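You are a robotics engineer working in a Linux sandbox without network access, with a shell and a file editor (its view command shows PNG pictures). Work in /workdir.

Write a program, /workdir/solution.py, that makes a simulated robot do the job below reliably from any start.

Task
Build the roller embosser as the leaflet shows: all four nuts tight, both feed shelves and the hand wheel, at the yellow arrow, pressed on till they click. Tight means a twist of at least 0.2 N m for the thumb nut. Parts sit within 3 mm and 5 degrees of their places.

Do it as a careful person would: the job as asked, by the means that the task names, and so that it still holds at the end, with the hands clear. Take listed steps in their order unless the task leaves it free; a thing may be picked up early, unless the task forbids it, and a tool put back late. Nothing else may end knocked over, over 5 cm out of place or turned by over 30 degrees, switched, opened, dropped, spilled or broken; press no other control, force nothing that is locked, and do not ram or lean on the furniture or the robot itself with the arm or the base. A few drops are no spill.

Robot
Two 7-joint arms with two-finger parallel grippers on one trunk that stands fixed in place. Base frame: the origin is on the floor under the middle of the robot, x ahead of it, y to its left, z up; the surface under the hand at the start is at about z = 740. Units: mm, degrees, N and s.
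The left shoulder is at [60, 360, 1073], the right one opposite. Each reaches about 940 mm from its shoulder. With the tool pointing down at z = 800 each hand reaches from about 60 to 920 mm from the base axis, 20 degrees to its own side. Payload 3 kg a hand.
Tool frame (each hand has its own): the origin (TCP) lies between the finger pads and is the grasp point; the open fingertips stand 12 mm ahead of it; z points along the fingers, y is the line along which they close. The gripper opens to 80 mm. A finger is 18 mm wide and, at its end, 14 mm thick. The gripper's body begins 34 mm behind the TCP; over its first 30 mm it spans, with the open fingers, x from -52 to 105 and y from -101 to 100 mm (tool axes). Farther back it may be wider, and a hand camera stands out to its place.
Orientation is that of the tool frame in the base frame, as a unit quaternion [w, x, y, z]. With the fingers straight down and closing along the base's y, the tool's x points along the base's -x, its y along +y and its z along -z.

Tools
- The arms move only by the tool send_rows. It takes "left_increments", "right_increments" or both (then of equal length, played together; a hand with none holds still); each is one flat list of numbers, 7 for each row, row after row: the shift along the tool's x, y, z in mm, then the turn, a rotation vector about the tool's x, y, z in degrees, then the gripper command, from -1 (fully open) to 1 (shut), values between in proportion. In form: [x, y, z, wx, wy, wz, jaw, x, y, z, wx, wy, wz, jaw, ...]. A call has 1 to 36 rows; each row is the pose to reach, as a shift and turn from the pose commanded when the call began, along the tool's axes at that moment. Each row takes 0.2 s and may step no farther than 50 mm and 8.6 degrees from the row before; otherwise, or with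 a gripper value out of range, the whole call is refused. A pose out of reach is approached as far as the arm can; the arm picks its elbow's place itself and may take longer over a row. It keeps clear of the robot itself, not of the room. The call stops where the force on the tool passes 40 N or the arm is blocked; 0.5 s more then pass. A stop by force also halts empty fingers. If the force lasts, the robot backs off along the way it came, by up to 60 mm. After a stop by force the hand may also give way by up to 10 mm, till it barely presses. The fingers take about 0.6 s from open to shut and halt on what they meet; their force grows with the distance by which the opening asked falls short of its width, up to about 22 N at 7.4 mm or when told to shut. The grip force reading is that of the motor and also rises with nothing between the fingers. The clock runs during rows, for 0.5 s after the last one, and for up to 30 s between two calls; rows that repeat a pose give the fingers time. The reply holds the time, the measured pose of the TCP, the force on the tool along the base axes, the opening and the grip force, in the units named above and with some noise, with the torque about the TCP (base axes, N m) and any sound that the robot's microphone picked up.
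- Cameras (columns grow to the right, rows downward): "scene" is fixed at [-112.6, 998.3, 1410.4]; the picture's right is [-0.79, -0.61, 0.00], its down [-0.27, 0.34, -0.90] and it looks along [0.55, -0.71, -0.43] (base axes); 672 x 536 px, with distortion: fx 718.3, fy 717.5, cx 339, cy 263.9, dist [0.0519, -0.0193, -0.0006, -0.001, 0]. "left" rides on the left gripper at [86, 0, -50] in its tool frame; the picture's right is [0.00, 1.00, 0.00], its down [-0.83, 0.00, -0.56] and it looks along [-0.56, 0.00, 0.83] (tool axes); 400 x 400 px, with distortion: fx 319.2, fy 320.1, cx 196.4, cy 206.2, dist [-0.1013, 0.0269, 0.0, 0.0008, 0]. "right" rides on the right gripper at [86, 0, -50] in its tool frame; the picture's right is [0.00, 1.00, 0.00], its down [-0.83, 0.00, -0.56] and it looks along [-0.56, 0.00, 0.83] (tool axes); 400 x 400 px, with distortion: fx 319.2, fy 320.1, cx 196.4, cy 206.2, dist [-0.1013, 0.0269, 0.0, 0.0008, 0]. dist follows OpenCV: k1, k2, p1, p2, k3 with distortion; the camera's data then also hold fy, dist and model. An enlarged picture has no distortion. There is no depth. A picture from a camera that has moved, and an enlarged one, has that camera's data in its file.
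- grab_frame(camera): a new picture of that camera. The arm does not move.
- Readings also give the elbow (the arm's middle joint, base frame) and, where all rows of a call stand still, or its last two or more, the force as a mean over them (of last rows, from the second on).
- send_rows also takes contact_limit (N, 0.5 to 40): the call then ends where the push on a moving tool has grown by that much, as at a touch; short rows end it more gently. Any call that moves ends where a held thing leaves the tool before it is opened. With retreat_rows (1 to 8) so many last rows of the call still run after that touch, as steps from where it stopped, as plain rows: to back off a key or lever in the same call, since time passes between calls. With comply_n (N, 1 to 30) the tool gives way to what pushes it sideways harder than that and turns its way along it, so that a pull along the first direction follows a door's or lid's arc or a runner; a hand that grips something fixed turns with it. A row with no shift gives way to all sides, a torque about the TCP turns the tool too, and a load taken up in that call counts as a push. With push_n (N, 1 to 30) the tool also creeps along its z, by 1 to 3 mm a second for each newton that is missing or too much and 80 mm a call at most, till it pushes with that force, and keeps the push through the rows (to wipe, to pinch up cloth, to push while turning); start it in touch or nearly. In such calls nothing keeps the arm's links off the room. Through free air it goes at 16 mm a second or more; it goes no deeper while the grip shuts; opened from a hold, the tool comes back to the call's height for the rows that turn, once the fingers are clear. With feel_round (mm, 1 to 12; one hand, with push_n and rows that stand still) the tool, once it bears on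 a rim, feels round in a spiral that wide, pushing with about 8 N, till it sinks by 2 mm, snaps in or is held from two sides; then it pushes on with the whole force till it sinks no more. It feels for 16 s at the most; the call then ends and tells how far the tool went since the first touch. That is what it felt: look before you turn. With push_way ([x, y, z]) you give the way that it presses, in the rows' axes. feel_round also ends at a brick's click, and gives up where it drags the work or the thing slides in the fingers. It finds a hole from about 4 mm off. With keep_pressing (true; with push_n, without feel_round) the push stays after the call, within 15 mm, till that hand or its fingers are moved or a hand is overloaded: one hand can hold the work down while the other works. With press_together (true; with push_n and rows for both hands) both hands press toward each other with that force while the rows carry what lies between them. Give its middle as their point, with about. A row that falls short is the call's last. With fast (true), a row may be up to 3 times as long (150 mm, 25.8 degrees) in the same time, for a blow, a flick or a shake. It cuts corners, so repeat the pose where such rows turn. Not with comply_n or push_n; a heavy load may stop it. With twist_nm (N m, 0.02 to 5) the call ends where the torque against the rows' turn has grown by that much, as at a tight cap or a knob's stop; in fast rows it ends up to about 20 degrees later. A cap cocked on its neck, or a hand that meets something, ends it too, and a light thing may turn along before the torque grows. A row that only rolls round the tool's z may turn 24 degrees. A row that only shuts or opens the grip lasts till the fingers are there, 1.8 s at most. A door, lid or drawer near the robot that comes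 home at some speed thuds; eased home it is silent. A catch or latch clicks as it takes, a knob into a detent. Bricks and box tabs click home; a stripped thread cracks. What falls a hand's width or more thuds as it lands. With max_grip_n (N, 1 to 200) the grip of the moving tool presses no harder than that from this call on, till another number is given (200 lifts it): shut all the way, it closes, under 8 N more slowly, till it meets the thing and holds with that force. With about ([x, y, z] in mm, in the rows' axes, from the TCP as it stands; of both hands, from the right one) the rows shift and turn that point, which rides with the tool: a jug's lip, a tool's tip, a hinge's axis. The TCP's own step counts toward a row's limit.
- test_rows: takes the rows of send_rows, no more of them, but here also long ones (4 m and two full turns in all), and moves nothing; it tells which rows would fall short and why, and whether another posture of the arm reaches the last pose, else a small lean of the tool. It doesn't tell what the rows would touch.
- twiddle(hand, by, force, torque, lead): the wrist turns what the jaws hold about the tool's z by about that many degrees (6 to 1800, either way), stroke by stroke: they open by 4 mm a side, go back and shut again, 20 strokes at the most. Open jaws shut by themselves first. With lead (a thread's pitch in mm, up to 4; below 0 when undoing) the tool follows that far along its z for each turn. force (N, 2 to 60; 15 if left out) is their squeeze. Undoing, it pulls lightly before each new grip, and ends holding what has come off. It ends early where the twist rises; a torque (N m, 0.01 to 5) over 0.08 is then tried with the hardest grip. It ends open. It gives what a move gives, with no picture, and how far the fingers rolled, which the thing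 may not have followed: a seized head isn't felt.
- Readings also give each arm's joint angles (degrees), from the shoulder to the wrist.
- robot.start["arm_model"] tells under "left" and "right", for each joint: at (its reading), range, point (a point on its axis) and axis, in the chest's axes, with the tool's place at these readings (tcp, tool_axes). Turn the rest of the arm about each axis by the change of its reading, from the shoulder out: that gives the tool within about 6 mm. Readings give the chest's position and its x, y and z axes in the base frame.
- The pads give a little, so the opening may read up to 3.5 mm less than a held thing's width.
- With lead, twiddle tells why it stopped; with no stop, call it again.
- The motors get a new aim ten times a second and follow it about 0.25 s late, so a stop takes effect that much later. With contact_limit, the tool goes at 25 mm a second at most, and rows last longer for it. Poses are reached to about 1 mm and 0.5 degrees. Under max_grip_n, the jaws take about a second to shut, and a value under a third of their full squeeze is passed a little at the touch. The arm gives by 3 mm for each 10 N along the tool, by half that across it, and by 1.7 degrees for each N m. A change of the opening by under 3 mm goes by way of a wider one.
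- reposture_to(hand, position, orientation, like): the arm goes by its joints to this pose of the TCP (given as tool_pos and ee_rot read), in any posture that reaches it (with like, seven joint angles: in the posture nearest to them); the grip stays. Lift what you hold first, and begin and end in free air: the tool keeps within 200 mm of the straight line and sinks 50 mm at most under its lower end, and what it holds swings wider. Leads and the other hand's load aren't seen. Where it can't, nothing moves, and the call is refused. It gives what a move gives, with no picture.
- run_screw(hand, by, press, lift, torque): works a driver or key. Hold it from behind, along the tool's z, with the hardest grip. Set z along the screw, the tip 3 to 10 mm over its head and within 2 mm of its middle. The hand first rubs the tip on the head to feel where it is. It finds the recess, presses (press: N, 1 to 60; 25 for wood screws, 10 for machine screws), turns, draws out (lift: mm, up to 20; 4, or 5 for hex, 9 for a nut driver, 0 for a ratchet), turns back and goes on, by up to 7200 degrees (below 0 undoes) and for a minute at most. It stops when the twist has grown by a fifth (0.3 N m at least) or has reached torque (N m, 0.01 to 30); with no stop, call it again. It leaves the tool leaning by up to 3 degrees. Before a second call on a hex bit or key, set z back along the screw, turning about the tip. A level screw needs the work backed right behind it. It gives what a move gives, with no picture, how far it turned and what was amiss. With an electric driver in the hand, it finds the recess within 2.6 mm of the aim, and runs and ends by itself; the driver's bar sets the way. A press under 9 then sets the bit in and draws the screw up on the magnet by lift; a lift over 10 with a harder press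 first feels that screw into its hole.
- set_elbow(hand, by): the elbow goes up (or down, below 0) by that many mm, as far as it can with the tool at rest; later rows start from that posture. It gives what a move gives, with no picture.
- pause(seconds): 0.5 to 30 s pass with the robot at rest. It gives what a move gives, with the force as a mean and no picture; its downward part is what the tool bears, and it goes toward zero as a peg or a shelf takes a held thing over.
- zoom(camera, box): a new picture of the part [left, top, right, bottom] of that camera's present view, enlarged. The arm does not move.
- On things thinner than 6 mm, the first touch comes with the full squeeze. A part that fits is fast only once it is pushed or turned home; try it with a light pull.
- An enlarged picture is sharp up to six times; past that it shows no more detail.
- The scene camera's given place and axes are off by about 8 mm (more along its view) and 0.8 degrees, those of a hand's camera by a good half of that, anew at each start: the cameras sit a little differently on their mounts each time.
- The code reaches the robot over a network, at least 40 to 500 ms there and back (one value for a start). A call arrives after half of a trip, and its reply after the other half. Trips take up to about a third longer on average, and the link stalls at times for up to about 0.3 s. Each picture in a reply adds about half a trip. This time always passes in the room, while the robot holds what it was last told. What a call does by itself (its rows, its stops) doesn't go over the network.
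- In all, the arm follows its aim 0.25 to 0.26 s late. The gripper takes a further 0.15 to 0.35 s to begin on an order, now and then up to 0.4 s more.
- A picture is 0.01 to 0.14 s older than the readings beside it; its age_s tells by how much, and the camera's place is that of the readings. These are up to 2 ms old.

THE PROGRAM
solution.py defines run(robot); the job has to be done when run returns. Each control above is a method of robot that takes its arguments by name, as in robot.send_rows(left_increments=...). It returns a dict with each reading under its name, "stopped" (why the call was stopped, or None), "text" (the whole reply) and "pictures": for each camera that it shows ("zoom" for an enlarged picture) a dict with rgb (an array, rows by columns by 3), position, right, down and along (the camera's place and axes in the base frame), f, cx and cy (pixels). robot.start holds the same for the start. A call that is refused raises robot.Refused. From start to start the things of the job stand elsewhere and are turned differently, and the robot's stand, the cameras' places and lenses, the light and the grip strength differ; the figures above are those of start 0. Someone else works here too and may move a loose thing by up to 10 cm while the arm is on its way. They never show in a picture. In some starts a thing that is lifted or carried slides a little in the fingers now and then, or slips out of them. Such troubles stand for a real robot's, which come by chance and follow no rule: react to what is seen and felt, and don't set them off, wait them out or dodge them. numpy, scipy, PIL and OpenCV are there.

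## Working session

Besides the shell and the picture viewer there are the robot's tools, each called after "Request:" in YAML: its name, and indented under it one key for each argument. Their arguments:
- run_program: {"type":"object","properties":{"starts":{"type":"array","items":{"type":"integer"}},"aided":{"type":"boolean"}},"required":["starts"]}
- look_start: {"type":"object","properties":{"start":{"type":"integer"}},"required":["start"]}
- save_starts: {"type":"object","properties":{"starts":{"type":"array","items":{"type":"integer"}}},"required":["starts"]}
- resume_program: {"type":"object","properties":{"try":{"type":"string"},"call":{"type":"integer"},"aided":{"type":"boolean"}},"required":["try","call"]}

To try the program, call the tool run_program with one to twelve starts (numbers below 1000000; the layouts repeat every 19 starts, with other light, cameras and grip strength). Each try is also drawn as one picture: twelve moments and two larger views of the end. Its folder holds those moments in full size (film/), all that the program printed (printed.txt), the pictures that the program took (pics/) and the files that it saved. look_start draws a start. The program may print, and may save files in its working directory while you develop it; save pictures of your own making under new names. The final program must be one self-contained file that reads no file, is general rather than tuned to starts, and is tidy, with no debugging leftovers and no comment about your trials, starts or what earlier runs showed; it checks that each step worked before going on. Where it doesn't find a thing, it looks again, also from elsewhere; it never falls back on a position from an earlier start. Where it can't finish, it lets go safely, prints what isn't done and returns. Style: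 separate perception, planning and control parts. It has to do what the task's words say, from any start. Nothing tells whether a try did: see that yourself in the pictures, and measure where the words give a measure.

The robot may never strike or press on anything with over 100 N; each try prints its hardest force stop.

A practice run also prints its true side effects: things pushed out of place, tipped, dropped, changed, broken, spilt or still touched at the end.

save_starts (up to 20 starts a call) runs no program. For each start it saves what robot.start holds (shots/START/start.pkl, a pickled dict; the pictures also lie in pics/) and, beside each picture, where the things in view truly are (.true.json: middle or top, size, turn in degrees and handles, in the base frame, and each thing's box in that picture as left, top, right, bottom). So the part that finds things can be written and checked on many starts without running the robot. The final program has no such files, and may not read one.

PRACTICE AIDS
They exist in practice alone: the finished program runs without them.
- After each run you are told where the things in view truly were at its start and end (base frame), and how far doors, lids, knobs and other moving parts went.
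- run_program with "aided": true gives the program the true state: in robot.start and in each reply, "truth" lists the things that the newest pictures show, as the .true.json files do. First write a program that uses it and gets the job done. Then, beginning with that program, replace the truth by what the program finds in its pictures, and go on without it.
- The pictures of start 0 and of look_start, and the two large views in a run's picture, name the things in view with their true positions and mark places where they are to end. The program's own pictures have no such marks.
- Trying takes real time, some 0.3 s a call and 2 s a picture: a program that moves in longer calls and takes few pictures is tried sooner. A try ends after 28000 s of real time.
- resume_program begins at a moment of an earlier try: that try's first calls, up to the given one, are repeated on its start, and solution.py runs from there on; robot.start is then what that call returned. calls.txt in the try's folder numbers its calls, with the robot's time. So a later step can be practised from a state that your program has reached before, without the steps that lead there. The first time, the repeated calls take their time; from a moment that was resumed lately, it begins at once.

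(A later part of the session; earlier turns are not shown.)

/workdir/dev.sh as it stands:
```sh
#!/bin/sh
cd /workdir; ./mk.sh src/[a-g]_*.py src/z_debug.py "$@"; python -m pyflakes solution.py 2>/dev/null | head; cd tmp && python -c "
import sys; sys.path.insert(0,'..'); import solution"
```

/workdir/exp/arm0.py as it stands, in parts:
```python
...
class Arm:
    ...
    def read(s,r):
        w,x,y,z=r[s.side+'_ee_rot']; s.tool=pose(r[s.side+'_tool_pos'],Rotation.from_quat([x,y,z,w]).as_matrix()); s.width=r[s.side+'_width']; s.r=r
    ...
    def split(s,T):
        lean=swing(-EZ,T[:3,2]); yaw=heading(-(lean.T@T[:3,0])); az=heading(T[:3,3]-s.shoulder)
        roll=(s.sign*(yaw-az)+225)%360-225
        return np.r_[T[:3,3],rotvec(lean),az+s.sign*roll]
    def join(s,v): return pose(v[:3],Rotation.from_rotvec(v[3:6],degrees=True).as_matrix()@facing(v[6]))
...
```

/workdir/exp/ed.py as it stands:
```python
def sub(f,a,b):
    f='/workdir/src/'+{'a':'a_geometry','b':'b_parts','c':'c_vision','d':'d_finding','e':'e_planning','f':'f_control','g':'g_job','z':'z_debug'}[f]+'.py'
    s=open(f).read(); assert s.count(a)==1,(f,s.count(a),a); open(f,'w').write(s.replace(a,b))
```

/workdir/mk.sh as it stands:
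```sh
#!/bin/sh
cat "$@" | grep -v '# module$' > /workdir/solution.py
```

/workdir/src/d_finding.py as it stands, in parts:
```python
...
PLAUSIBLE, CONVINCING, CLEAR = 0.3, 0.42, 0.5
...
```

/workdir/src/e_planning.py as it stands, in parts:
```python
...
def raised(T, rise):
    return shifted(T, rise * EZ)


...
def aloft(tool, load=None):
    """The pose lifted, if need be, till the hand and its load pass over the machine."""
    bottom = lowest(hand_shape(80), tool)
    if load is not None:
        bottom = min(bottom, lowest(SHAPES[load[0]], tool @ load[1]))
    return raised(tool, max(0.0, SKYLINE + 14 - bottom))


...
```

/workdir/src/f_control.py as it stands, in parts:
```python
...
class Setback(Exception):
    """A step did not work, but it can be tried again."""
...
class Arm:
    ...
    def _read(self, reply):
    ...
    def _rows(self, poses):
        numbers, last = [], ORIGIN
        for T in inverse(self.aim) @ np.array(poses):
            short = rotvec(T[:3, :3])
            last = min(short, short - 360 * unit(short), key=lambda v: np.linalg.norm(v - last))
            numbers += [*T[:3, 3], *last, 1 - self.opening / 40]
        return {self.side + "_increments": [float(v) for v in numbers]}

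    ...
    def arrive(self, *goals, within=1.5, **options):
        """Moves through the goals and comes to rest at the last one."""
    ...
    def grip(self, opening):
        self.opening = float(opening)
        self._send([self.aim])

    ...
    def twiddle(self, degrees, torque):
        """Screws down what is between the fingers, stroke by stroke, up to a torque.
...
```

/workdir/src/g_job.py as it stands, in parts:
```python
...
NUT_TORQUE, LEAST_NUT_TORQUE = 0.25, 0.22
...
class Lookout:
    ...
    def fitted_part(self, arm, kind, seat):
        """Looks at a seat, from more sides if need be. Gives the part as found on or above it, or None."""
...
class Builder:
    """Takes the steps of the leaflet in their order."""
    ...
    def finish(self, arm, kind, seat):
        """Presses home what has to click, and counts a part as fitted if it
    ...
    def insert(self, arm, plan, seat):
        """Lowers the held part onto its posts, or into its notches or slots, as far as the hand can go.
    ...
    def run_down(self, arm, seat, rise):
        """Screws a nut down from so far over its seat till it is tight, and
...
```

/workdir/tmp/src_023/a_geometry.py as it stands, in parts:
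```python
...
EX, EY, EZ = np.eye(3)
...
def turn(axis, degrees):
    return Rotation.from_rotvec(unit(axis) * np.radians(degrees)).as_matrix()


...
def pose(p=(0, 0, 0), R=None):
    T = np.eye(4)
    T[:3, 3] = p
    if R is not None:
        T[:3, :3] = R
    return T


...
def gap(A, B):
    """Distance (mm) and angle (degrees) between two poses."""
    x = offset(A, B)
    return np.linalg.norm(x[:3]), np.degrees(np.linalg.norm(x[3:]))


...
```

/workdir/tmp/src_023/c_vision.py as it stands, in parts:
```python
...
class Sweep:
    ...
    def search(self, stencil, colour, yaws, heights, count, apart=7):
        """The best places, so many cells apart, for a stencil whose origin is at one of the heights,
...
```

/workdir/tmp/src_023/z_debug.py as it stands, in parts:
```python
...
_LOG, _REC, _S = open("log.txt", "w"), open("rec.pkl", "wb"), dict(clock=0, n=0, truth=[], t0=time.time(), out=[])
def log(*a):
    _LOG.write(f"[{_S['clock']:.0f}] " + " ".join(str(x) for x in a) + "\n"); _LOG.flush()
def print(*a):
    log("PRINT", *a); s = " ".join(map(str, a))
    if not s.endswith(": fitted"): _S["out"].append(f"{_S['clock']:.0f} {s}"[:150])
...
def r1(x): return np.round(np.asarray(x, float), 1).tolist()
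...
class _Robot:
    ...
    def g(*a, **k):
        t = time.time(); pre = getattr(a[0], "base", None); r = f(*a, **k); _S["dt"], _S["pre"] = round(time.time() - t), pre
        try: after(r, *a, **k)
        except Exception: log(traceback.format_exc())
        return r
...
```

```bash
cd /workdir && cat > tmp/dn.py <<'E'
import re,glob,sys,numpy as np
for f in sorted(sum((glob.glob(f'runs/{p}_*/log.txt') for p in sys.argv[1:]),[])):
    nuts=[]; g=[]
    L=open(f).read().split('\n')
    for l in L:
        m=re.search(r'\] (HELD|SEAT) nut.*TRUE\[([^\]]*)\] y(\S+)',l)
        if m:
            p=np.array(eval(m[2])); y=float(m[3])
            if m[1]=='HELD':
                nuts=[n for n in nuts if np.linalg.norm(n['p'][:2]-p[:2])>20]; nuts.append(dict(p=p,y=y,d=[]))
            elif nuts:
                n=min(nuts,key=lambda n:np.linalg.norm(n['p'][:2]-p[:2])); n['d'].append(int((y-n['y']+180)%360-180))
        m=re.search(r'\] X (\d) (start|open) \((\S+),',l)
        if m and m[3]!='None' and nuts:
            y=float(m[3])
            if m[2]=='start': cur=min(nuts,key=lambda n:abs((y-n['y']-n['d'][-1]+180)%360-180) if n['d'] else 999)
            else: cur['d'].append('X%d'%int((y-cur['y']+180)%360-180))
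        m=re.search(r'\] X (\d) tw 120 \S+ (\d+) \((\S+),',l)
        if m and m[3]!='None' and nuts: cur['d'].append('t%s:%d'%(m[2],int((float(m[3])-cur['y']+180)%360-180)))
        m=re.search(r'static .* ([\d.]+)$',l)
        if m: g.append(m[1])
    print(f.split('/')[1],g[:1],' | '.join(' '.join(map(str,n['d'])) for n in nuts))
E
python tmp/dn.py 019 020 022 023
```

```text
019_start1 [] 0 0
019_start12 [] 
019_start15 [] 
019_start16 [] -15 -15 | -26 | -31 -31 | -26
019_start2 [] 
019_start3 [] 
019_start5 [] -25 | -23 -23 | -25 -25 | -27
019_start7 [] -21 | -28 | -24 | -26
020_start19 [] -16 -21 | -16 -23 | -21 -21 | -19 -20
020_start21 [] -20 -23 | -22 -22 | -18 -26 | -20 -21
020_start25 [] -16 -23 | -17 -20 | -14 -20 | -18 -20
020_start28 [] -16 -20 | -15 -21 | -19 -23 | -20 -23
020_start29 [] -19 -32 | -18 -24 | -16 -24 | -20 -21
020_start30 [] -14 -20 | -16 -23 | -19 -20 | -20 -24
020_start31 [] -26 -30 | -16 -23 | -21 -22 | -21 -23
020_start32 [] 
020_start33 [] -17 -21 | -19 -25 | -23 -30 | -19 -19 -21
022_start34 ['25.1'] 14
022_start35 ['18.7'] 16
022_start36 ['0.0'] 15Traceback (most recent call last):
  File "/workdir/tmp/dn.py", line 16, in <module>
    if m[2]=='start': cur=min(nuts,key=lambda n:abs((y-n['y']-n['d'][-1]+180)%360-180) if n['d'] else 999)
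                          ~~~^^^^^^^^^^^^^^^^^^^^^^^^^^^^^^^^^^^^^^^^^^^^^^^^^^^^^^^^^^^^^^^^^^^^^^^^^^^^^
  File "/workdir/tmp/dn.py", line 16, in <lambda>
    if m[2]=='start': cur=min(nuts,key=lambda n:abs((y-n['y']-n['d'][-1]+180)%360-180) if n['d'] else 999)
                                                     ~~~~~~~~^~~~~~~~~~~
TypeError: unsupported operand type(s) for -: 'float' and 'str'
```

```bash
cd /workdir && sed -i "s/if m\[2\]=='start': cur=min(nuts,key=lambda n:abs((y-n\['y'\]-n\['d'\]\[-1\]+180)%360-180) if n\['d'\] else 999)/if m[2]=='start': cur=min(nuts,key=lambda n:abs((y-n['y']-n['d'][-1]+180)%360-180) if n['d'] and not isinstance(n['d'][-1],str) else 999)/" tmp/dn.py && python tmp/dn.py 023
```

```text
023_start20 ['30.6'] -15 -23 t40:-34 t40:-34 X-35 | -21 -25 t20:-27 t20:-28 t20:-29 X-35 | -13 -22 X-34 | -12 -19 t20:-24
023_start22 ['29.3'] -14 -21 t20:-28 | -19 -25 X-33 | -16 -22 t20:-23 t20:-24 t20:-25 X-33 | -19 -24 t40:-33 t40:-34 X-35
023_start23 ['23.1'] -21 -23 X-30 | -12 -20 t20:-23 t20:-24 t20:-25 X-29 | -21 -23 t20:-27 | -19 -22 t40:-28 t40:-29 X-30
023_start24 ['30.5'] -14 -21 X-32 | -15 -23 t20:-25 t20:-26 t20:-26 X-27 | -21 -25 t20:-29 | -20 -25 t40:-32 t40:-33 X-35
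023_start26 ['23.5'] -14 -19 t20:-22 t20:-26 t20:-27 X-30 | -19 -21 t40:-30 t40:-31 X-33 | -16 -22 t20:-29 | -17 -21 X-29
023_start27 ['36.2'] -15 -20 X-33 | -16 -21 t40:-32 t40:-34 X-37 | -4 -13 t20:-13 t20:-13 t20:-14 X-19 | -18 -21 t20:-30
023_start32 ['32.0'] -14 -27 t40:-32 t40:-33 X-33 | -18 -23 t20:-24 t20:-25 t20:-25 X-33 | -15 -20 t20:-29 | -18 -23 X-32
023_start35 [] 
023_start37 [] -16 | -22 | -15 | -19
```

```bash
cd /workdir && for r in 022_start34 022_start35 023_start20 023_start23; do echo == $r; grep -E 'twid|HELD nut' runs/$r/log.txt | head -10 | sed -E "s/ j \[[^]]*\]//" | cut -c1-260; done
```

```text
== 022_start34
[219] HELD nut 28 0.8 [-0.4, 0.2, -0.3][0.0, 0.6, -0.0] [476.8, -54.8, 881.8] y93.4 t0.2 TRUE[477.0, -53.0, 882.0] y72.0 t1
[244]     twid l 0 {'by': 360, 'force': 20, 'torque': 0.1, 'lead': 2} [475.8, -53.4, 865.6] F [0.7, 0.0, -0.7] w 37.8 g0.0 T-0.03  fingers rolled: 360.0 | strokes: 3
[286]     twid l 0 {'by': 360, 'force': 20, 'torque': 0.1, 'lead': 2} [475.8, -53.2, 865.4] F [0.2, -0.8, 0.4] w 37.6 g0.0 T0.01  fingers rolled: 360.0 | strokes: 5
[318]     twid l 0 {'by': 360, 'force': 20, 'torque': 0.1, 'lead': 2} [475.8, -52.5, 862.9] F [-0.2, 0.5, 0.6] w 37.6 g0.1 T0.01  fingers rolled: 360.0 | strokes: 3
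[350]     twid l 0 {'by': 360, 'force': 20, 'torque': 0.1, 'lead': 2} [475.5, -53.0, 861.8] F [-0.1, 0.2, 0.1] w 37.8 g0.0 T-0.03  fingers rolled: 360.0 | strokes: 3
[393]     twid l 0 {'by': 360, 'force': 20, 'torque': 0.1, 'lead': 2} [475.4, -53.3, 860.6] F [0.0, 0.0, 0.4] w 37.9 g0.0 T0.0  fingers rolled: 360.0 | strokes: 5
[434]     twid l 0 {'by': 360, 'force': 20, 'torque': 0.1, 'lead': 2} [475.3, -53.1, 860.5] F [-0.5, -0.7, 0.9] w 37.8 g0.0 T0.0 STOP the twist at the wrist rose to the torque asked for fingers rolled: 326.0 | strokes: 4
[476]     twid r 0 {'by': 120, 'force': 20, 'torque': 0.1, 'lead': 2} [474.4, -54.1, 858.7] F [0.2, 0.1, 0.7] w 38.1 g0.0 T-0.04 STOP the twist at the wrist rose to the torque asked for fingers rolled: 0.0 | strokes: 2
[493]     twid r 0 {'by': 120, 'force': 20, 'torque': 0.1, 'lead': 2} [473.9, -54.8, 858.7] F [0.1, 0.4, -0.9] w 37.9 g0.2 T-0.01 STOP the twist at the wrist rose to the torque asked for fingers rolled: 1.0 | strokes: 2
[510]     twid r 0 {'by': 120, 'force': 20, 'torque': 0.1, 'lead': 2} [474.3, -53.9, 859.5] F [0.0, -0.4, 0.0] w 37.5 g0.2 T-0.03 STOP the twist at the wrist rose to the torque asked for fingers rolled: 2.0 | strokes: 2
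== 022_start35
[209] HELD nut 28 0.65 [-0.5, -0.5, -0.5][-0.1, -0.2, -0.0] [564.1, 31.1, 882.2] y103.3 t0.2 TRUE[565.0, 31.0, 882.0] y-146.0 t3
[236]     twid l 0 {'by': 360, 'force': 20, 'torque': 0.1, 'lead': 2} [566.6, 31.3, 864.9] F [0.2, -0.1, -0.1] w 38.1 g0.1 T0.01  fingers rolled: 360.0 | strokes: 3
[267]     twid l 0 {'by': 360, 'force': 20, 'torque': 0.1, 'lead': 2} [565.2, 32.7, 864.8] F [0.5, -0.3, -0.7] w 37.8 g0.1 T0.01  fingers rolled: 360.0 | strokes: 3
[298]     twid l 0 {'by': 360, 'force': 20, 'torque': 0.1, 'lead': 2} [565.1, 32.0, 862.8] F [0.0, -0.1, -0.5] w 37.8 g0.1 T0.01  fingers rolled: 360.0 | strokes: 3
[338]     twid l 0 {'by': 360, 'force': 20, 'torque': 0.1, 'lead': 2} [564.8, 32.6, 862.0] F [0.3, 0.1, -1.0] w 37.7 g0.0 T0.05  fingers rolled: 360.0 | strokes: 5
[369]     twid l 0 {'by': 360, 'force': 20, 'torque': 0.1, 'lead': 2} [565.4, 31.9, 859.9] F [1.2, 0.0, 0.2] w 37.7 g0.2 T-0.03  fingers rolled: 360.0 | strokes: 3
[408]     twid l 0 {'by': 360, 'force': 20, 'torque': 0.1, 'lead': 2} [563.7, 32.8, 859.2] F [0.4, 0.7, -0.1] w 37.8 g0.0 T0.0 STOP the twist at the wrist rose to the torque asked for fingers rolled: 326.0 | strokes: 4
[451]     twid r 0 {'by': 120, 'force': 20, 'torque': 0.1, 'lead': 2} [564.3, 33.3, 857.9] F [0.2, 0.0, -1.3] w 39.9 g0.1 T0.01 STOP the twist at the wrist rose to the torque asked for fingers rolled: 0.0 | strokes: 2
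[467]     twid r 0 {'by': 120, 'force': 20, 'torque': 0.1, 'lead': 2} [563.7, 33.7, 859.0] F [1.5, 0.1, 0.2] w 39.2 g0.1 T0.0 STOP the twist at the wrist rose to the torque asked for fingers rolled: 1.0 | strokes: 2
[484]     twid r 0 {'by': 120, 'force': 20, 'torque': 0.1, 'lead': 2} [563.5, 33.6, 858.8] F [0.0, -0.3, 0.4] w 39.4 g0.0 T-0.06 STOP the twist at the wrist rose to the torque asked for fingers rolled: 32.0 | strokes: 2
== 023_start20
[984] HELD nut 88 0.79 [-0.1, 0.4, -0.0][0.0, -0.1, -0.0] [513.3, -69.0, 881.7] y121.3 t0.4 TRUE[512.0, -68.0, 882.0] y-96.0 t1
[1017]     twid l 0 {'by': 360, 'force': 20, 'torque': 0.2, 'lead': 2} [511.3, -70.1, 866.1] F [0.1, -0.6, 0.4] w 39.3 g0.1 T0.03  fingers rolled: 360.0 | strokes: 3
[1048]     twid l 0 {'by': 360, 'force': 20, 'torque': 0.2, 'lead': 2} [511.5, -70.1, 864.1] F [-0.2, 0.2, -0.3] w 39.9 g0.2 T-0.02  fingers rolled: 360.0 | strokes: 3
[1078]     twid l 0 {'by': 360, 'force': 20, 'torque': 0.2, 'lead': 2} [512.2, -69.9, 863.2] F [-0.7, -0.2, 0.2] w 37.7 g0.0 T0.01  fingers rolled: 360.0 | strokes: 3
[1108]     twid l 0 {'by': 360, 'force': 20, 'torque': 0.2, 'lead': 2} [511.0, -70.3, 862.0] F [-0.1, 0.6, -0.1] w 37.8 g0.1 T0.0  fingers rolled: 360.0 | strokes: 3
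[1139]     twid l 0 {'by': 360, 'force': 20, 'torque': 0.2, 'lead': 2} [510.8, -70.2, 861.3] F [0.1, -0.4, 0.6] w 37.8 g0.2 T0.01  fingers rolled: 360.0 | strokes: 3
[1170]     twid l 0 {'by': 360, 'force': 20, 'torque': 0.2, 'lead': 2} [511.6, -70.9, 859.8] F [-0.2, 0.3, 0.3] w 37.7 g0.0 T-0.01  fingers rolled: 360.0 | strokes: 3
[1195]     twid l 0 {'by': 360, 'force': 20, 'torque': 0.2, 'lead': 2} [511.7, -70.0, 858.5] F [0.3, -0.8, -0.2] w 37.9 g0.1 T-0.01 STOP the twist at the wrist rose to the torque asked for fingers rolled: 11.0 | strokes: 2
[1238] HELD nut 93 0.79 [-0.2, 0.9, -0.1][0.1, -0.2, 0.0] [565.1, -69.9, 881.9] y91.1 t0.2 TRUE[564.0, -68.0, 883.0] y90.0 t1
[1278]     twid l 0 {'by': 360, 'force': 20, 'torque': 0.2, 'lead': 2} [563.5, -70.0, 865.6] F [-0.1, 0.7, 0.0] w 40.6 g0.1 T0.0  fingers rolled: 360.0 | strokes: 4
== 023_start23
[1083] HELD nut 87 0.76 [-0.3, 0.4, -0.1][0.1, 0.3, -0.0] [466.1, -19.7, 882.6] y-90.0 t0.7 TRUE[466.0, -18.0, 883.0] y-96.0 t1
[1110]     twid l 0 {'by': 360, 'force': 20, 'torque': 0.2, 'lead': 2} [463.7, -19.9, 865.8] F [0.2, 0.5, -0.1] w 40.4 g0.0 T-0.02  fingers rolled: 360.0 | strokes: 3
[1142]     twid l 0 {'by': 360, 'force': 20, 'torque': 0.2, 'lead': 2} [464.5, -18.9, 864.5] F [-0.1, 0.2, -0.9] w 39.5 g0.0 T0.0  fingers rolled: 360.0 | strokes: 3
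[1172]     twid l 0 {'by': 360, 'force': 20, 'torque': 0.2, 'lead': 2} [463.5, -19.4, 863.6] F [-0.6, -0.1, -1.1] w 40.4 g0.0 T-0.03  fingers rolled: 360.0 | strokes: 3
[1203]     twid l 0 {'by': 360, 'force': 20, 'torque': 0.2, 'lead': 2} [463.5, -19.1, 861.8] F [0.2, -0.5, -0.6] w 39.1 g0.2 T0.01  fingers rolled: 360.0 | strokes: 3
[1234]     twid l 0 {'by': 360, 'force': 20, 'torque': 0.2, 'lead': 2} [463.3, -19.5, 860.7] F [-0.8, 0.1, 0.6] w 39.0 g0.0 T-0.01  fingers rolled: 360.0 | strokes: 3
[1264]     twid l 0 {'by': 360, 'force': 20, 'torque': 0.2, 'lead': 2} [463.2, -19.2, 860.9] F [0.6, -0.2, -0.2] w 39.6 g0.0 T0.01  fingers rolled: 360.0 | strokes: 3
[1301]     twid l 0 {'by': 360, 'force': 20, 'torque': 0.2, 'lead': 2} [463.1, -19.1, 860.4] F [-0.2, 0.5, -0.4] w 38.9 g0.0 T0.0 STOP the twist at the wrist rose to the torque asked for fingers rolled: 183.0 | strokes: 4
[1353] HELD nut 92 0.76 [-0.3, 0.3, -0.1][0.1, 0.0, -0.0] [516.1, -179.3, 882.2] y-89.6 t0.3 TRUE[516.0, -178.0, 883.0] y-37.0 t2
[1389]     twid l 0 {'by': 360, 'force': 20, 'torque': 0.2, 'lead': 2} [515.5, -178.4, 863.9] F [-0.2, -0.4, 0.3] w 39.9 g0.0 T0.04  fingers rolled: 360.0 | strokes: 4
```

```bash
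cd /workdir && cat > tmp/dn2.py <<'E'
import re,glob,sys,numpy as np
P=[]
for f in sorted(glob.glob('runs/023_*/log.txt')):
    nuts=[]
    for l in open(f):
        m=re.search(r'\] (HELD|SEAT) nut.*TRUE\[([^\]]*)\] y(\S+)',l)
        if m:
            p=np.array(eval(m[2])); y=float(m[3])
            if m[1]=='HELD': nuts=[n for n in nuts if np.linalg.norm(n['p'][:2]-p[:2])>20]; nuts.append(dict(p=p,y=y,d=[]))
            elif nuts: n=min(nuts,key=lambda n:np.linalg.norm(n['p'][:2]-p[:2])); n['d'].append(int((y-n['y']+180)%360-180))
        m=re.search(r'\] X (\d) start \((\S+),',l)
        if m and m[2]!='None': y=float(m[2]); cur=min(nuts,key=lambda n:abs((y-n['y']-n['d'][-1]+180)%360-180))
        m=re.search(r'static (\[.*\])',l)
        if m and cur['d'][0]<-8:
            s=eval(m[1])
            for a,b in zip(s,s[1:]):
                if None not in (a[1],b[1]) and (a[1]-b[1])%360 in (1,2,3): P.append((-((b[1]-cur['y']+180)%360-180),b[0]))
P=np.array(P)
for lo in range(-6,40,4):
    k=(P[:,0]>=lo)&(P[:,0]<lo+4)
    if k.any(): print(lo,lo+3,k.sum(),P[k,1].mean().round(3),P[k,1].std().round(3))
k=P[:,0]>2; print(np.polyfit(*P[k].T,1))
E
python tmp/dn2.py
```

```text
-6 -3 2 -0.015 0.005
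-2 1 4 -0.008 0.027
2 5 5 0.01 0.029
6 9 4 0.02 0.007
10 13 5 0.052 0.021
14 17 7 0.069 0.028
18 21 11 0.118 0.079
22 25 15 0.169 0.066
26 29 30 0.222 0.084
30 33 35 0.237 0.096
34 37 11 0.229 0.099
[ 0.00855413 -0.03466709]
```

```bash
cd /workdir && cat exp/ed.py
grep -n "def misses" -A14 src/d_finding.py; grep -n "CONVINCING\b.*=\|CLEAR.*=" src/*.py | head
```

```text
def sub(f,a,b):
    f='/workdir/src/'+{'a':'a_geometry','b':'b_parts','c':'c_vision','d':'d_finding','e':'e_planning','f':'f_control','g':'g_job','z':'z_debug'}[f]+'.py'
    s=open(f).read(); assert s.count(a)==1,(f,s.count(a),a); open(f,'w').write(s.replace(a,b))
234:    def misses(self, kind):
235-        """Whether fewer loose parts of a kind are known than are still needed."""
236-        return sum(t.kind == kind for t in self.loose) < len(self.free_seats(kind))
237-
238-    def lies_on_machine(self, thing):
239-        x, y, z = np.abs(apply(inverse(self.base), thing.middle))
240-        return y < 75 and (x < 100 or (x < 135 and z > 60))
241-
242-    def neighbours(self, thing, radius):
243-        """The loose things near one, the nearest first."""
244-        near = [(t.shape.distance(apply(inverse(t.place), thing.middle[None])), t) for t in self.loose if t is not thing]
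245-        return [t for distance, t in sorted(near, key=lambda n: n[0]) if distance < radius]
246-
247-    def refresh(self, pictures, centre):
248-        """Refits the loose things round one as far as the pictures show them."""
src/d_finding.py:4:PLAUSIBLE, CONVINCING, CLEAR = 0.3, 0.42, 0.5
```

```bash
cd /workdir && cat > tmp/e1.py <<'E'
import sys; sys.path.insert(0,'exp')
from ed import sub
sub('g','''            if self.lookout.fitted_part(arm, kind, seat) is not None:
                return self.finish(arm, kind, seat)''','''            part = self.lookout.fitted_part(arm, kind, seat)
            if part is not None and part.score > CONVINCING:
                return self.finish(arm, kind, seat)''')
sub('g','''NUT_TORQUE, LEAST_NUT_TORQUE = 0.25, 0.22''','''SEATING_TORQUE = 0.12''')
sub('g','''            torque = arm.twiddle(360, NUT_TORQUE)
            if torque >= LEAST_NUT_TORQUE:
                return
        raise Setback("it doesn't get tight")
''','''            if arm.twiddle(360, SEATING_TORQUE):
                return
        raise Setback("it doesn't come down on its seat")

    def wrench(self, arm, tool):
        pass
''')
sub('g','''        self.run_down(arm, seat, rise)
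        arm.arrive(aloft(raised(arm.aim, 20)), within=3)
        nut =''','''        tool = raised(arm.aim, -rise)
        self.run_down(arm, seat, rise)
        self.wrench(arm, tool)
        arm.arrive(aloft(raised(arm.aim, 20)), within=3)
        nut =''')
E
python tmp/e1.py
cat > exp/audit3.py <<'E'
_S["nut"] = 0
def _wrench(self, arm, tool):
    n = _S["nut"]; _S["nut"] += 1
    def yaw():
        tr = self.robot.grab_frame(camera=arm.side)["truth"]
        m = [t for t in tr if "nut" in t["name"] and np.linalg.norm(np.array(t["centre"]) - tool[:3, 3]) < 25]; b = [t for t in tr if "embosser" in t["name"]]
        return (int(m[0]["yaw"]) if m else None, int(b[0]["yaw"]) if b else None, [int(c) for c in m[0]["centre"][:2]] if m else None)
    sign = 1
    def ready(back):
        arm.grip(42); arm.arrive(tool @ pose(R=turn(EZ, -back)))
    def A():
        ready(0)
        r = self.robot.twiddle(hand=arm.side, by=120, force=60, torque=0.6, lead=1.25); arm._read(r); arm.aim, arm.opening = arm.tool, max(arm.width, 39.0)
        return (r["stopped"] or "")[:60], re.findall(r"rolled: \S+", r["text"])
    def rows(step, count, **o):
        ready(step * count / 2); arm.grip(0); a, w = arm.aim, arm.width
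        r = self.robot.send_rows(**arm._rows([a @ pose(R=turn(EZ, step * k)) for k in range(1, count + 1)]), **o); arm._read(r)
        arm.aim = arm.tool if arm.stopped else a @ pose(R=turn(EZ, step * count))
        return round(gap(a, arm.tool)[1]), w, arm.width, r[arm.side + "_grip_force"], r[arm.side + "_torque"][2], r1(arm.force), (arm.stopped or "")[:60]
    def B(): return rows(20, 5)
    def C(): return rows(50, 2, fast=True)
    def D(): return rows(2, 30)
    def E():
        ready(30); arm.grip(0); out = []
        for k in range(10):
            a = arm.aim @ pose(R=turn(EZ, 6)); r = self.robot.send_rows(**arm._rows([a])); arm._read(r); arm.aim = a
            out.append((r[arm.side + "_torque"][2], arm.width))
        return out
    log("X", n, "start", yaw())
    for f in ((A, A, B, C, D), (B, B, C, D, E), (C, C, D, A, B), (D, E, A, B, C))[n % 4]:
        try: out = f()
        except (Setback, self.robot.Refused) as e: out = repr(e)
        arm.grip(42); log("X", n, f.__name__, yaw(), out)
Builder.wrench = _wrench
E
./dev.sh exp/audit3.py
```

```text
(no output)
```

Request:
run_program:
  starts: [34,35,36,37,23,33,30,28,17]
  aided: true

```text
start 34: the program ran to its end; ended at 2669 s after 1289 calls; force stops 1, the hardest at 40 N; side effects: none; picture: runs/024_start34/film.png
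truly, at the start (base frame, mm): embosser base middle [557.0, -76.0, 800.0], turned -177.0 degrees; black foot block middle [748.0, 223.0, 766.0], turned 150.0 degrees; white bearing block middle [834.0, 190.0, 755.0], turned -24.0 degrees; red pressure block middle [791.0, 384.0, 746.0], turned 139.0 degrees; black foot block middle [654.0, 205.0, 766.0], turned -91.0 degrees; white bearing block middle [544.0, 250.0, 763.0], turned -6.0 degrees; red pressure block middle [469.0, 200.0, 750.0], turned -175.0 degrees; grey rubber roller middle [509.0, -371.0, 767.0], turned -173.0 degrees; pink star roller middle [575.0, -374.0, 767.0], turned -173.0 degrees; bridge plate middle [740.0, -344.0, 762.0], turned -83.0 degrees; cream feed shelf middle [513.0, 372.0, 777.0], turned -40.0 degrees; cream feed shelf middle [504.0, 85.0, 777.0], turned -74.0 degrees; thumb nut middle [754.0, 77.0, 752.0], turned -64.0 degrees; thumb nut middle [707.0, 151.0, 756.0], turned -115.0 degrees; thumb nut middle [648.0, 125.0, 756.0], turned 90.0 degrees; thumb nut middle [592.0, 125.0, 756.0], turned 90.0 degrees
truly, at the end (base frame, mm): embosser base middle [556.0, -74.0, 800.0], turned -178.0 degrees; black foot block middle [636.0, -73.0, 776.0], turned -178.0 degrees; white bearing block middle [637.0, -72.0, 809.0], turned 2.0 degrees; red pressure block middle [476.0, -77.0, 830.0], turned -178.0 degrees; black foot block middle [476.0, -77.0, 776.0], turned -178.0 degrees; white bearing block middle [476.0, -77.0, 809.0], turned 2.0 degrees; red pressure block middle [637.0, -73.0, 830.0], turned 2.0 degrees; grey rubber roller middle [554.0, -75.0, 788.0], turned 92.0 degrees; pink star roller middle [547.0, -74.0, 819.0], turned 92.0 degrees; bridge plate middle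 [557.0, -75.0, 850.0], turned 1.0 degrees; cream feed shelf middle [558.0, -117.0, 783.0], turned -178.0 degrees; cream feed shelf middle [555.0, -32.0, 783.0], turned 2.0 degrees; thumb nut middle [637.0, -98.0, 852.0], turned -161.0 degrees; thumb nut middle [635.0, -46.0, 852.0], turned 166.0 degrees; thumb nut middle [475.0, -51.0, 852.0], turned 29.0 degrees; thumb nut middle [477.0, -103.0, 852.0], turned 46.0 degrees
794 red pressure block: setting it down elsewhere for a better grip
1283 thumb nut: it slipped out of the fingers
1375 thumb nut: it has been moved
2669 The embosser is built. | 2669s sim, 4072s real, 154 pics

start 35: the program ran to its end; ended at 2469 s after 1196 calls; force stops 0; side effects: none; picture: runs/024_start35/film.png
truly, at the start (base frame, mm): embosser base middle [559.0, -53.0, 800.0], turned 103.0 degrees; black foot block middle [605.0, 423.0, 758.0], turned -75.0 degrees; white bearing block middle [709.0, 176.0, 763.0], turned -5.0 degrees; red pressure block middle [803.0, 257.0, 746.0], turned 122.0 degrees; black foot block middle [890.0, 351.0, 758.0], turned 14.0 degrees; white bearing block middle [570.0, 265.0, 763.0], turned -60.0 degrees; red pressure block middle [686.0, 333.0, 754.0], turned 74.0 degrees; grey rubber roller middle [469.0, -342.0, 767.0], turned -175.0 degrees; pink star roller middle [535.0, -347.0, 767.0], turned -175.0 degrees; bridge plate middle [682.0, -412.0, 762.0], turned 174.0 degrees; cream feed shelf middle [442.0, 345.0, 777.0], turned 90.0 degrees; cream feed shelf middle [434.0, 150.0, 781.0], turned 112.0 degrees; thumb nut middle [743.0, -63.0, 748.0], turned 97.0 degrees; thumb nut middle [666.0, 151.0, 756.0], turned -87.0 degrees; thumb nut middle [598.0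, 125.0, 756.0], turned 90.0 degrees; thumb nut middle [517.0, 121.0, 756.0], turned 116.0 degrees
truly, at the end (base frame, mm): embosser base middle [556.0, -52.0, 800.0], turned 103.0 degrees; black foot block middle [538.0, 26.0, 776.0], turned 103.0 degrees; white bearing block middle [574.0, -131.0, 809.0], turned -77.0 degrees; white bearing block middle [538.0, 26.0, 809.0], turned 103.0 degrees; red pressure block middle [538.0, 26.0, 830.0], turned -77.0 degrees; grey rubber roller middle [556.0, -52.0, 788.0], turned -167.0 degrees; pink star roller middle [554.0, -43.0, 819.0], turned -167.0 degrees; bridge plate middle [555.0, -52.0, 850.0], turned -78.0 degrees; cream feed shelf middle [598.0, -43.0, 783.0], turned 103.0 degrees; cream feed shelf middle [514.0, -62.0, 783.0], turned 103.0 degrees; thumb nut middle [599.0, -125.0, 852.0], turned 133.0 degrees; thumb nut middle [563.0, 31.0, 852.0], turned -130.0 degrees; thumb nut middle [513.0, 20.0, 852.0], turned 56.0 degrees; thumb nut middle [548.0, -136.0, 852.0], turned 100.0 degrees; black hand wheel middle [532.0, 51.0, 819.0], turned 13.0 degrees
187 black foot block: setting it down elsewhere for a better grip
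792 red pressure block: it slipped out of the fingers
831 red pressure block: setting it down elsewhere for a better grip
2468 The embosser is built. | 2468s sim, 3697s real, 147 pics

start 36: the program ran to its end; ended at 2777 s after 1085 calls; force stops 0; side effects: none; picture: runs/024_start36/film.png
truly, at the start (base frame, mm): embosser base middle [560.0, -42.0, 800.0], turned 98.0 degrees; black foot block middle [523.0, 420.0, 758.0], turned 95.0 degrees; white bearing block middle [390.0, 264.0, 763.0], turned -81.0 degrees; red pressure block middle [667.0, 256.0, 754.0], turned 0.0 degrees; black foot block middle [387.0, 36.0, 758.0], turned -48.0 degrees; white bearing block middle [775.0, 259.0, 755.0], turned -51.0 degrees; red pressure block middle [554.0, 279.0, 754.0], turned -71.0 degrees; grey rubber roller middle [411.0, -310.0, 767.0], turned -180.0 degrees; pink star roller middle [476.0, -321.0, 767.0], turned -180.0 degrees; bridge plate middle [707.0, -354.0, 761.0], turned 175.0 degrees; cream feed shelf middle [398.0, 370.0, 777.0], turned -78.0 degrees; cream feed shelf middle [436.0, 191.0, 781.0], turned 8.0 degrees; thumb nut middle [719.0, -61.0, 748.0], turned 64.0 degrees; thumb nut middle [593.0, 144.0, 756.0], turned -172.0 degrees; thumb nut middle [564.0, 212.0, 756.0], turned 74.0 degrees; thumb nut middle [526.0, 115.0, 756.0], turned 158.0 degrees
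truly, at the end (base frame, mm): embosser base middle [558.0, -40.0, 800.0], turned 98.0 degrees; black foot block middle [546.0, 39.0, 776.0], turned 98.0 degrees; white bearing block middle [569.0, -120.0, 809.0], turned -82.0 degrees; red pressure block middle [546.0, 39.0, 830.0], turned 98.0 degrees; black foot block middle [570.0, -120.0, 776.0], turned -82.0 degrees; white bearing block middle [547.0, 39.0, 809.0], turned 98.0 degrees; red pressure block middle [569.0, -120.0, 830.0], turned 98.0 degrees; grey rubber roller middle [558.0, -40.0, 788.0], turned -172.0 degrees; pink star roller middle [557.0, -31.0, 819.0], turned 8.0 degrees; bridge plate middle [557.0, -40.0, 850.0], turned -82.0 degrees; cream feed shelf middle [601.0, -34.0, 783.0], turned -82.0 degrees; cream feed shelf middle [515.0, -46.0, 783.0], turned -82.0 degrees; thumb nut middle [595.0, -116.0, 852.0], turned 59.0 degrees; thumb nut middle [572.0, 43.0, 852.0], turned 137.0 degrees; thumb nut middle [521.0, 35.0, 852.0], turned 21.0 degrees; thumb nut middle [544.0, -123.0, 852.0], turned 142.0 degrees
502 white bearing block: setting it down elsewhere for a better grip
2777 The embosser is built. | 2777s sim, 3975s real, 135 pics

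start 37: the program ran to its end; ended at 2465 s after 1123 calls; force stops 0; side effects: none; picture: runs/024_start37/film.png
truly, at the start (base frame, mm): embosser base middle [553.0, -14.0, 800.0], turned -18.0 degrees; black foot block middle [586.0, 471.0, 758.0], turned 146.0 degrees; white bearing block middle [437.0, 296.0, 763.0], turned -15.0 degrees; red pressure block middle [614.0, 284.0, 754.0], turned -81.0 degrees; black foot block middle [372.0, 405.0, 763.0], turned -153.0 degrees; white bearing block middle [294.0, 315.0, 755.0], turned -5.0 degrees; red pressure block middle [460.0, 397.0, 752.0], turned -1.0 degrees; grey rubber roller middle [361.0, -261.0, 767.0], turned -180.0 degrees; pink star roller middle [426.0, -272.0, 767.0], turned 180.0 degrees; bridge plate middle [593.0, -260.0, 762.0], turned -90.0 degrees; cream feed shelf middle [375.0, 47.0, 773.0], turned 79.0 degrees; cream feed shelf middle [360.0, 216.0, 781.0], turned 103.0 degrees; thumb nut middle [561.0, 175.0, 756.0], turned -69.0 degrees; thumb nut middle [520.0, 274.0, 756.0], turned 171.0 degrees; thumb nut middle [498.0, 175.0, 756.0], turned 90.0 degrees; thumb nut middle [452.0, 147.0, 756.0], turned 35.0 degrees
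truly, at the end (base frame, mm): embosser base middle [550.0, -15.0, 800.0], turned -18.0 degrees; black foot block middle [626.0, -40.0, 776.0], turned -19.0 degrees; white bearing block middle [474.0, 11.0, 809.0], turned -18.0 degrees; red pressure block middle [474.0, 11.0, 830.0], turned 162.0 degrees; black foot block middle [474.0, 11.0, 776.0], turned 161.0 degrees; white bearing block middle [627.0, -40.0, 809.0], turned -18.0 degrees; red pressure block middle [627.0, -39.0, 830.0], turned 162.0 degrees; grey rubber roller middle [551.0, -15.0, 788.0], turned -109.0 degrees; pink star roller middle [559.0, -18.0, 819.0], turned -108.0 degrees; bridge plate middle [551.0, -14.0, 850.0], turned -18.0 degrees; cream feed shelf middle [564.0, 26.0, 783.0], turned -18.0 degrees; thumb nut middle [634.0, -15.0, 852.0], turned -121.0 degrees; thumb nut middle [482.0, 35.0, 852.0], turned 112.0 degrees; thumb nut middle [466.0, -14.0, 852.0], turned 29.0 degrees; thumb nut middle [618.0, -64.0, 852.0], turned -6.0 degrees; black hand wheel middle [651.0, -48.0, 819.0], turned -108.0 degrees
1464 thumb nut: it slipped out of the fingers
2465 The embosser is built. | 2465s sim, 3734s real, 142 pics

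start 23: the program ran to its end; ended at 2686 s after 1180 calls; force stops 0; side effects: none; picture: runs/024_start23/film.png
truly, at the start (base frame, mm): embosser base middle [490.0, -100.0, 800.0], turned -90.0 degrees; black foot block middle [722.0, 293.0, 758.0], turned -78.0 degrees; white bearing block middle [553.0, 344.0, 755.0], turned 2.0 degrees; red pressure block middle [602.0, 238.0, 754.0], turned 97.0 degrees; black foot block middle [637.0, -20.0, 758.0], turned -150.0 degrees; white bearing block middle [392.0, 54.0, 763.0], turned -23.0 degrees; red pressure block middle [460.0, 211.0, 754.0], turned -170.0 degrees; grey rubber roller middle [360.0, -364.0, 767.0], turned 177.0 degrees; pink star roller middle [425.0, -379.0, 767.0], turned 177.0 degrees; bridge plate middle [593.0, -377.0, 762.0], turned -93.0 degrees; cream feed shelf middle [384.0, 375.0, 773.0], turned -18.0 degrees; cream feed shelf middle [362.0, 156.0, 781.0], turned -85.0 degrees; thumb nut middle [689.0, 211.0, 748.0], turned -64.0 degrees; thumb nut middle [620.0, 134.0, 756.0], turned -25.0 degrees; thumb nut middle [579.0, 78.0, 756.0], turned -24.0 degrees; thumb nut middle [442.0, 75.0, 756.0], turned 90.0 degrees
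truly, at the end (base frame, mm): embosser base middle [478.0, -107.0, 800.0], turned -97.0 degrees; black foot block middle [469.0, -187.0, 776.0], turned 83.0 degrees; white bearing block middle [469.0, -187.0, 809.0], turned -97.0 degrees; red pressure block middle [469.0, -187.0, 830.0], turned -97.0 degrees; black foot block middle [489.0, -29.0, 776.0], turned 83.0 degrees; white bearing block middle [488.0, -27.0, 809.0], turned -97.0 degrees; red pressure block middle [488.0, -27.0, 830.0], turned 83.0 degrees; grey rubber roller middle [479.0, -109.0, 788.0], turned 173.0 degrees; pink star roller middle [477.0, -117.0, 819.0], turned 173.0 degrees; bridge plate middle [478.0, -108.0, 850.0], turned -97.0 degrees; cream feed shelf middle [521.0, -112.0, 783.0], turned -97.0 degrees; cream feed shelf middle [436.0, -102.0, 783.0], turned 83.0 degrees; thumb nut middle [462.0, -25.0, 852.0], turned -136.0 degrees; thumb nut middle [514.0, -31.0, 852.0], turned -84.0 degrees; thumb nut middle [495.0, -190.0, 852.0], turned -89.0 degrees; thumb nut middle [443.0, -184.0, 852.0], turned 35.0 degrees
1334 thumb nut: it has been moved
2686 The embosser is built. | 2686s sim, 3820s real, 140 pics

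start 33: the program ran to its end; ended at 2885 s after 1202 calls; force stops 0; side effects: none; picture: runs/024_start33/film.png
truly, at the start (base frame, mm): embosser base middle [492.0, -50.0, 800.0], turned -90.0 degrees; black foot block middle [701.0, 317.0, 758.0], turned -119.0 degrees; white bearing block middle [494.0, 307.0, 763.0], turned 105.0 degrees; red pressure block middle [652.0, 396.0, 746.0], turned 63.0 degrees; black foot block middle [560.0, 189.0, 766.0], turned 4.0 degrees; white bearing block middle [665.0, 113.0, 750.0], turned -14.0 degrees; red pressure block middle [338.0, 308.0, 754.0], turned 118.0 degrees; grey rubber roller middle [361.0, -318.0, 767.0], turned 177.0 degrees; pink star roller middle [426.0, -332.0, 767.0], turned 177.0 degrees; bridge plate middle [564.0, -391.0, 762.0], turned -1.0 degrees; cream feed shelf middle [335.0, -94.0, 773.0], turned -136.0 degrees; cream feed shelf middle [377.0, 147.0, 781.0], turned -90.0 degrees; thumb nut middle [660.0, -26.0, 748.0], turned -65.0 degrees; thumb nut middle [599.0, 92.0, 756.0], turned 19.0 degrees; thumb nut middle [456.0, 67.0, 752.0], turned 173.0 degrees; thumb nut middle [436.0, 189.0, 756.0], turned 90.0 degrees
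truly, at the end (base frame, mm): embosser base middle [489.0, -51.0, 800.0], turned -92.0 degrees; black foot block middle [492.0, 29.0, 776.0], turned -92.0 degrees; white bearing block middle [492.0, 29.0, 809.0], turned 88.0 degrees; red pressure block middle [491.0, 29.0, 830.0], turned 88.0 degrees; grey rubber roller middle [490.0, -53.0, 788.0], turned 178.0 degrees; pink star roller middle [489.0, -61.0, 819.0], turned 178.0 degrees; bridge plate middle [489.0, -51.0, 850.0], turned 89.0 degrees; cream feed shelf middle [532.0, -52.0, 783.0], turned 88.0 degrees; cream feed shelf middle [446.0, -50.0, 783.0], turned 88.0 degrees; thumb nut middle [517.0, 28.0, 852.0], turned -4.0 degrees; thumb nut middle [460.0, -130.0, 852.0], turned 49.0 degrees; thumb nut middle [465.0, 30.0, 852.0], turned 42.0 degrees; roller board middle [486.0, -323.0, 754.0], turned -93.0 degrees
510 white bearing block: setting it down elsewhere for a better grip
565 white bearing block: setting it down elsewhere for a better grip
1952 thumb nut: setting it down elsewhere for a better grip
2050 thumb nut: setting it down elsewhere for a better grip
2885 The embosser is built. | 2885s sim, 4324s real, 144 pics

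start 30: the program ran to its end; ended at 3683 s after 1927 calls; force stops 0; side effects: none; picture: runs/024_start30/film.png
truly, at the start (base frame, mm): embosser base middle [472.0, -105.0, 800.0], turned -90.0 degrees; black foot block middle [446.0, 349.0, 758.0], turned -115.0 degrees; white bearing block middle [608.0, -73.0, 755.0], turned -22.0 degrees; red pressure block middle [740.0, 140.0, 746.0], turned -166.0 degrees; black foot block middle [588.0, 354.0, 758.0], turned -78.0 degrees; white bearing block middle [589.0, 114.0, 763.0], turned -11.0 degrees; red pressure block middle [452.0, 130.0, 754.0], turned -8.0 degrees; grey rubber roller middle [363.0, -354.0, 767.0], turned 172.0 degrees; pink star roller middle [426.0, -375.0, 767.0], turned 172.0 degrees; bridge plate middle [594.0, -387.0, 762.0], turned -98.0 degrees; cream feed shelf middle [357.0, 213.0, 777.0], turned -169.0 degrees; cream feed shelf middle [336.0, -67.0, 773.0], turned -73.0 degrees; thumb nut middle [634.0, 10.0, 748.0], turned -86.0 degrees; thumb nut middle [528.0, 14.0, 752.0], turned -9.0 degrees; thumb nut middle [501.0, 191.0, 756.0], turned 125.0 degrees; thumb nut middle [378.0, 141.0, 756.0], turned -102.0 degrees
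truly, at the end (base frame, mm): embosser base middle [469.0, -105.0, 800.0], turned -91.0 degrees; black foot block middle [471.0, -24.0, 776.0], turned -91.0 degrees; white bearing block middle [467.0, -185.0, 809.0], turned -91.0 degrees; red pressure block middle [470.0, -24.0, 830.0], turned -91.0 degrees; black foot block middle [467.0, -186.0, 776.0], turned 89.0 degrees; white bearing block middle [470.0, -24.0, 809.0], turned 89.0 degrees; red pressure block middle [467.0, -185.0, 830.0], turned -91.0 degrees; grey rubber roller middle [469.0, -105.0, 788.0], turned 179.0 degrees; pink star roller middle [469.0, -114.0, 819.0], turned 179.0 degrees; bridge plate middle [469.0, -104.0, 850.0], turned -91.0 degrees; cream feed shelf middle [426.0, -104.0, 783.0], turned 89.0 degrees; cream feed shelf middle [512.0, -106.0, 783.0], turned -91.0 degrees; thumb nut middle [441.0, -184.0, 852.0], turned -141.0 degrees; thumb nut middle [496.0, -25.0, 852.0], turned 154.0 degrees; thumb nut middle [444.0, -25.0, 852.0], turned 75.0 degrees; thumb nut middle [493.0, -185.0, 852.0], turned -165.0 degrees
1856 thumb nut: it slipped out of the fingers
2240 thumb nut: setting it down elsewhere for a better grip
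2295 thumb nut: it slipped out of the fingers
2371 thumb nut: setting it down elsewhere for a better grip
2442 thumb nut: setting it down elsewhere for a better grip
2859 thumb nut: setting it down elsewhere for a better grip
3184 thumb nut: the hand met something on its way
3683 The embosser is built. | 3683s sim, 5154s real, 279 pics

start 28: the program ran to its end; ended at 2791 s after 1348 calls; force stops 1, the hardest at 40 N; side effects: none; picture: runs/024_start28/film.png
truly, at the start (base frame, mm): embosser base middle [440.0, 0.0, 800.0], turned -90.0 degrees; black foot block middle [481.0, 357.0, 766.0], turned 139.0 degrees; white bearing block middle [255.0, 401.0, 755.0], turned -173.0 degrees; red pressure block middle [313.0, -43.0, 746.0], turned -12.0 degrees; black foot block middle [440.0, 225.0, 766.0], turned -106.0 degrees; white bearing block middle [588.0, -24.0, 755.0], turned 5.0 degrees; red pressure block middle [345.0, 440.0, 746.0], turned -95.0 degrees; grey rubber roller middle [313.0, -273.0, 767.0], turned 170.0 degrees; pink star roller middle [375.0, -295.0, 767.0], turned 170.0 degrees; bridge plate middle [542.0, -313.0, 762.0], turned -100.0 degrees; cream feed shelf middle [470.0, 441.0, 773.0], turned 5.0 degrees; cream feed shelf middle [280.0, 198.0, 777.0], turned -131.0 degrees; thumb nut middle [554.0, 194.0, 756.0], turned 126.0 degrees; thumb nut middle [476.0, 116.0, 752.0], turned 2.0 degrees; thumb nut middle [448.0, 175.0, 756.0], turned 90.0 degrees; thumb nut middle [324.0, 94.0, 748.0], turned 52.0 degrees
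truly, at the end (base frame, mm): embosser base middle [436.0, -2.0, 800.0], turned -91.0 degrees; white bearing block middle [438.0, 79.0, 809.0], turned -91.0 degrees; red pressure block middle [435.0, -81.0, 830.0], turned 89.0 degrees; black foot block middle [438.0, 79.0, 776.0], turned -91.0 degrees; white bearing block middle [435.0, -82.0, 809.0], turned -91.0 degrees; red pressure block middle [437.0, 79.0, 830.0], turned -91.0 degrees; grey rubber roller middle [437.0, -2.0, 788.0], turned 179.0 degrees; pink star roller middle [436.0, -11.0, 819.0], turned 179.0 degrees; bridge plate middle [437.0, -2.0, 850.0], turned -91.0 degrees; cream feed shelf middle [479.0, -2.0, 783.0], turned -91.0 degrees; cream feed shelf middle [393.0, -1.0, 783.0], turned 89.0 degrees; thumb nut middle [409.0, -81.0, 852.0], turned 80.0 degrees; thumb nut middle [411.0, 79.0, 852.0], turned 111.0 degrees; thumb nut middle [463.0, 78.0, 852.0], turned 106.0 degrees; thumb nut middle [461.0, -82.0, 852.0], turned -36.0 degrees; black hand wheel middle [435.0, -108.0, 819.0], turned -1.0 degrees
421 white bearing block: it has been moved
446 white bearing block: setting it down elsewhere for a better grip
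595 white bearing block: setting it down elsewhere for a better grip
936 red pressure block: setting it down elsewhere for a better grip
1933 thumb nut: setting it down elsewhere for a better grip
2024 thumb nut: setting it down elsewhere for a better grip
2791 The embosser is built. | 2791s sim, 4121s real, 155 pics

start 17: the program ran to its end; ended at 2483 s after 1118 calls; force stops 0; side effects: none; picture: runs/024_start17/film.png
truly, at the start (base frame, mm): embosser base middle [560.0, -42.0, 800.0], turned 98.0 degrees; black foot block middle [523.0, 420.0, 758.0], turned 95.0 degrees; white bearing block middle [390.0, 264.0, 763.0], turned -81.0 degrees; red pressure block middle [667.0, 256.0, 754.0], turned 0.0 degrees; black foot block middle [387.0, 36.0, 758.0], turned -48.0 degrees; white bearing block middle [775.0, 259.0, 755.0], turned -51.0 degrees; red pressure block middle [554.0, 279.0, 754.0], turned -71.0 degrees; grey rubber roller middle [411.0, -310.0, 767.0], turned -180.0 degrees; pink star roller middle [476.0, -321.0, 767.0], turned -180.0 degrees; bridge plate middle [707.0, -354.0, 761.0], turned 175.0 degrees; cream feed shelf middle [398.0, 370.0, 777.0], turned -78.0 degrees; cream feed shelf middle [436.0, 191.0, 781.0], turned 8.0 degrees; thumb nut middle [719.0, -61.0, 748.0], turned 64.0 degrees; thumb nut middle [593.0, 144.0, 756.0], turned -172.0 degrees; thumb nut middle [564.0, 212.0, 756.0], turned 74.0 degrees; thumb nut middle [526.0, 115.0, 756.0], turned 158.0 degrees
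truly, at the end (base frame, mm): embosser base middle [556.0, -40.0, 800.0], turned 98.0 degrees; black foot block middle [567.0, -120.0, 776.0], turned -82.0 degrees; white bearing block middle [545.0, 40.0, 809.0], turned -82.0 degrees; red pressure block middle [567.0, -120.0, 830.0], turned -82.0 degrees; white bearing block middle [567.0, -120.0, 809.0], turned 98.0 degrees; red pressure block middle [546.0, 39.0, 830.0], turned -83.0 degrees; grey rubber roller middle [557.0, -40.0, 788.0], turned -173.0 degrees; pink star roller middle [555.0, -30.0, 819.0], turned 8.0 degrees; bridge plate middle [556.0, -41.0, 850.0], turned -82.0 degrees; cream feed shelf middle [599.0, -34.0, 783.0], turned -82.0 degrees; cream feed shelf middle [514.0, -46.0, 783.0], turned -82.0 degrees; thumb nut middle [593.0, -116.0, 852.0], turned 64.0 degrees; thumb nut middle [542.0, -123.0, 852.0], turned 144.0 degrees; thumb nut middle [520.0, 35.0, 852.0], turned 26.0 degrees; thumb nut middle [571.0, 43.0, 852.0], turned 145.0 degrees; black hand wheel middle [542.0, 66.0, 819.0], turned 8.0 degrees
473 white bearing block: setting it down elsewhere for a better grip
680 feed shelf: it is not where it was seen
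2483 The embosser is built. | 2483s sim, 3671s real, 140 pics
```

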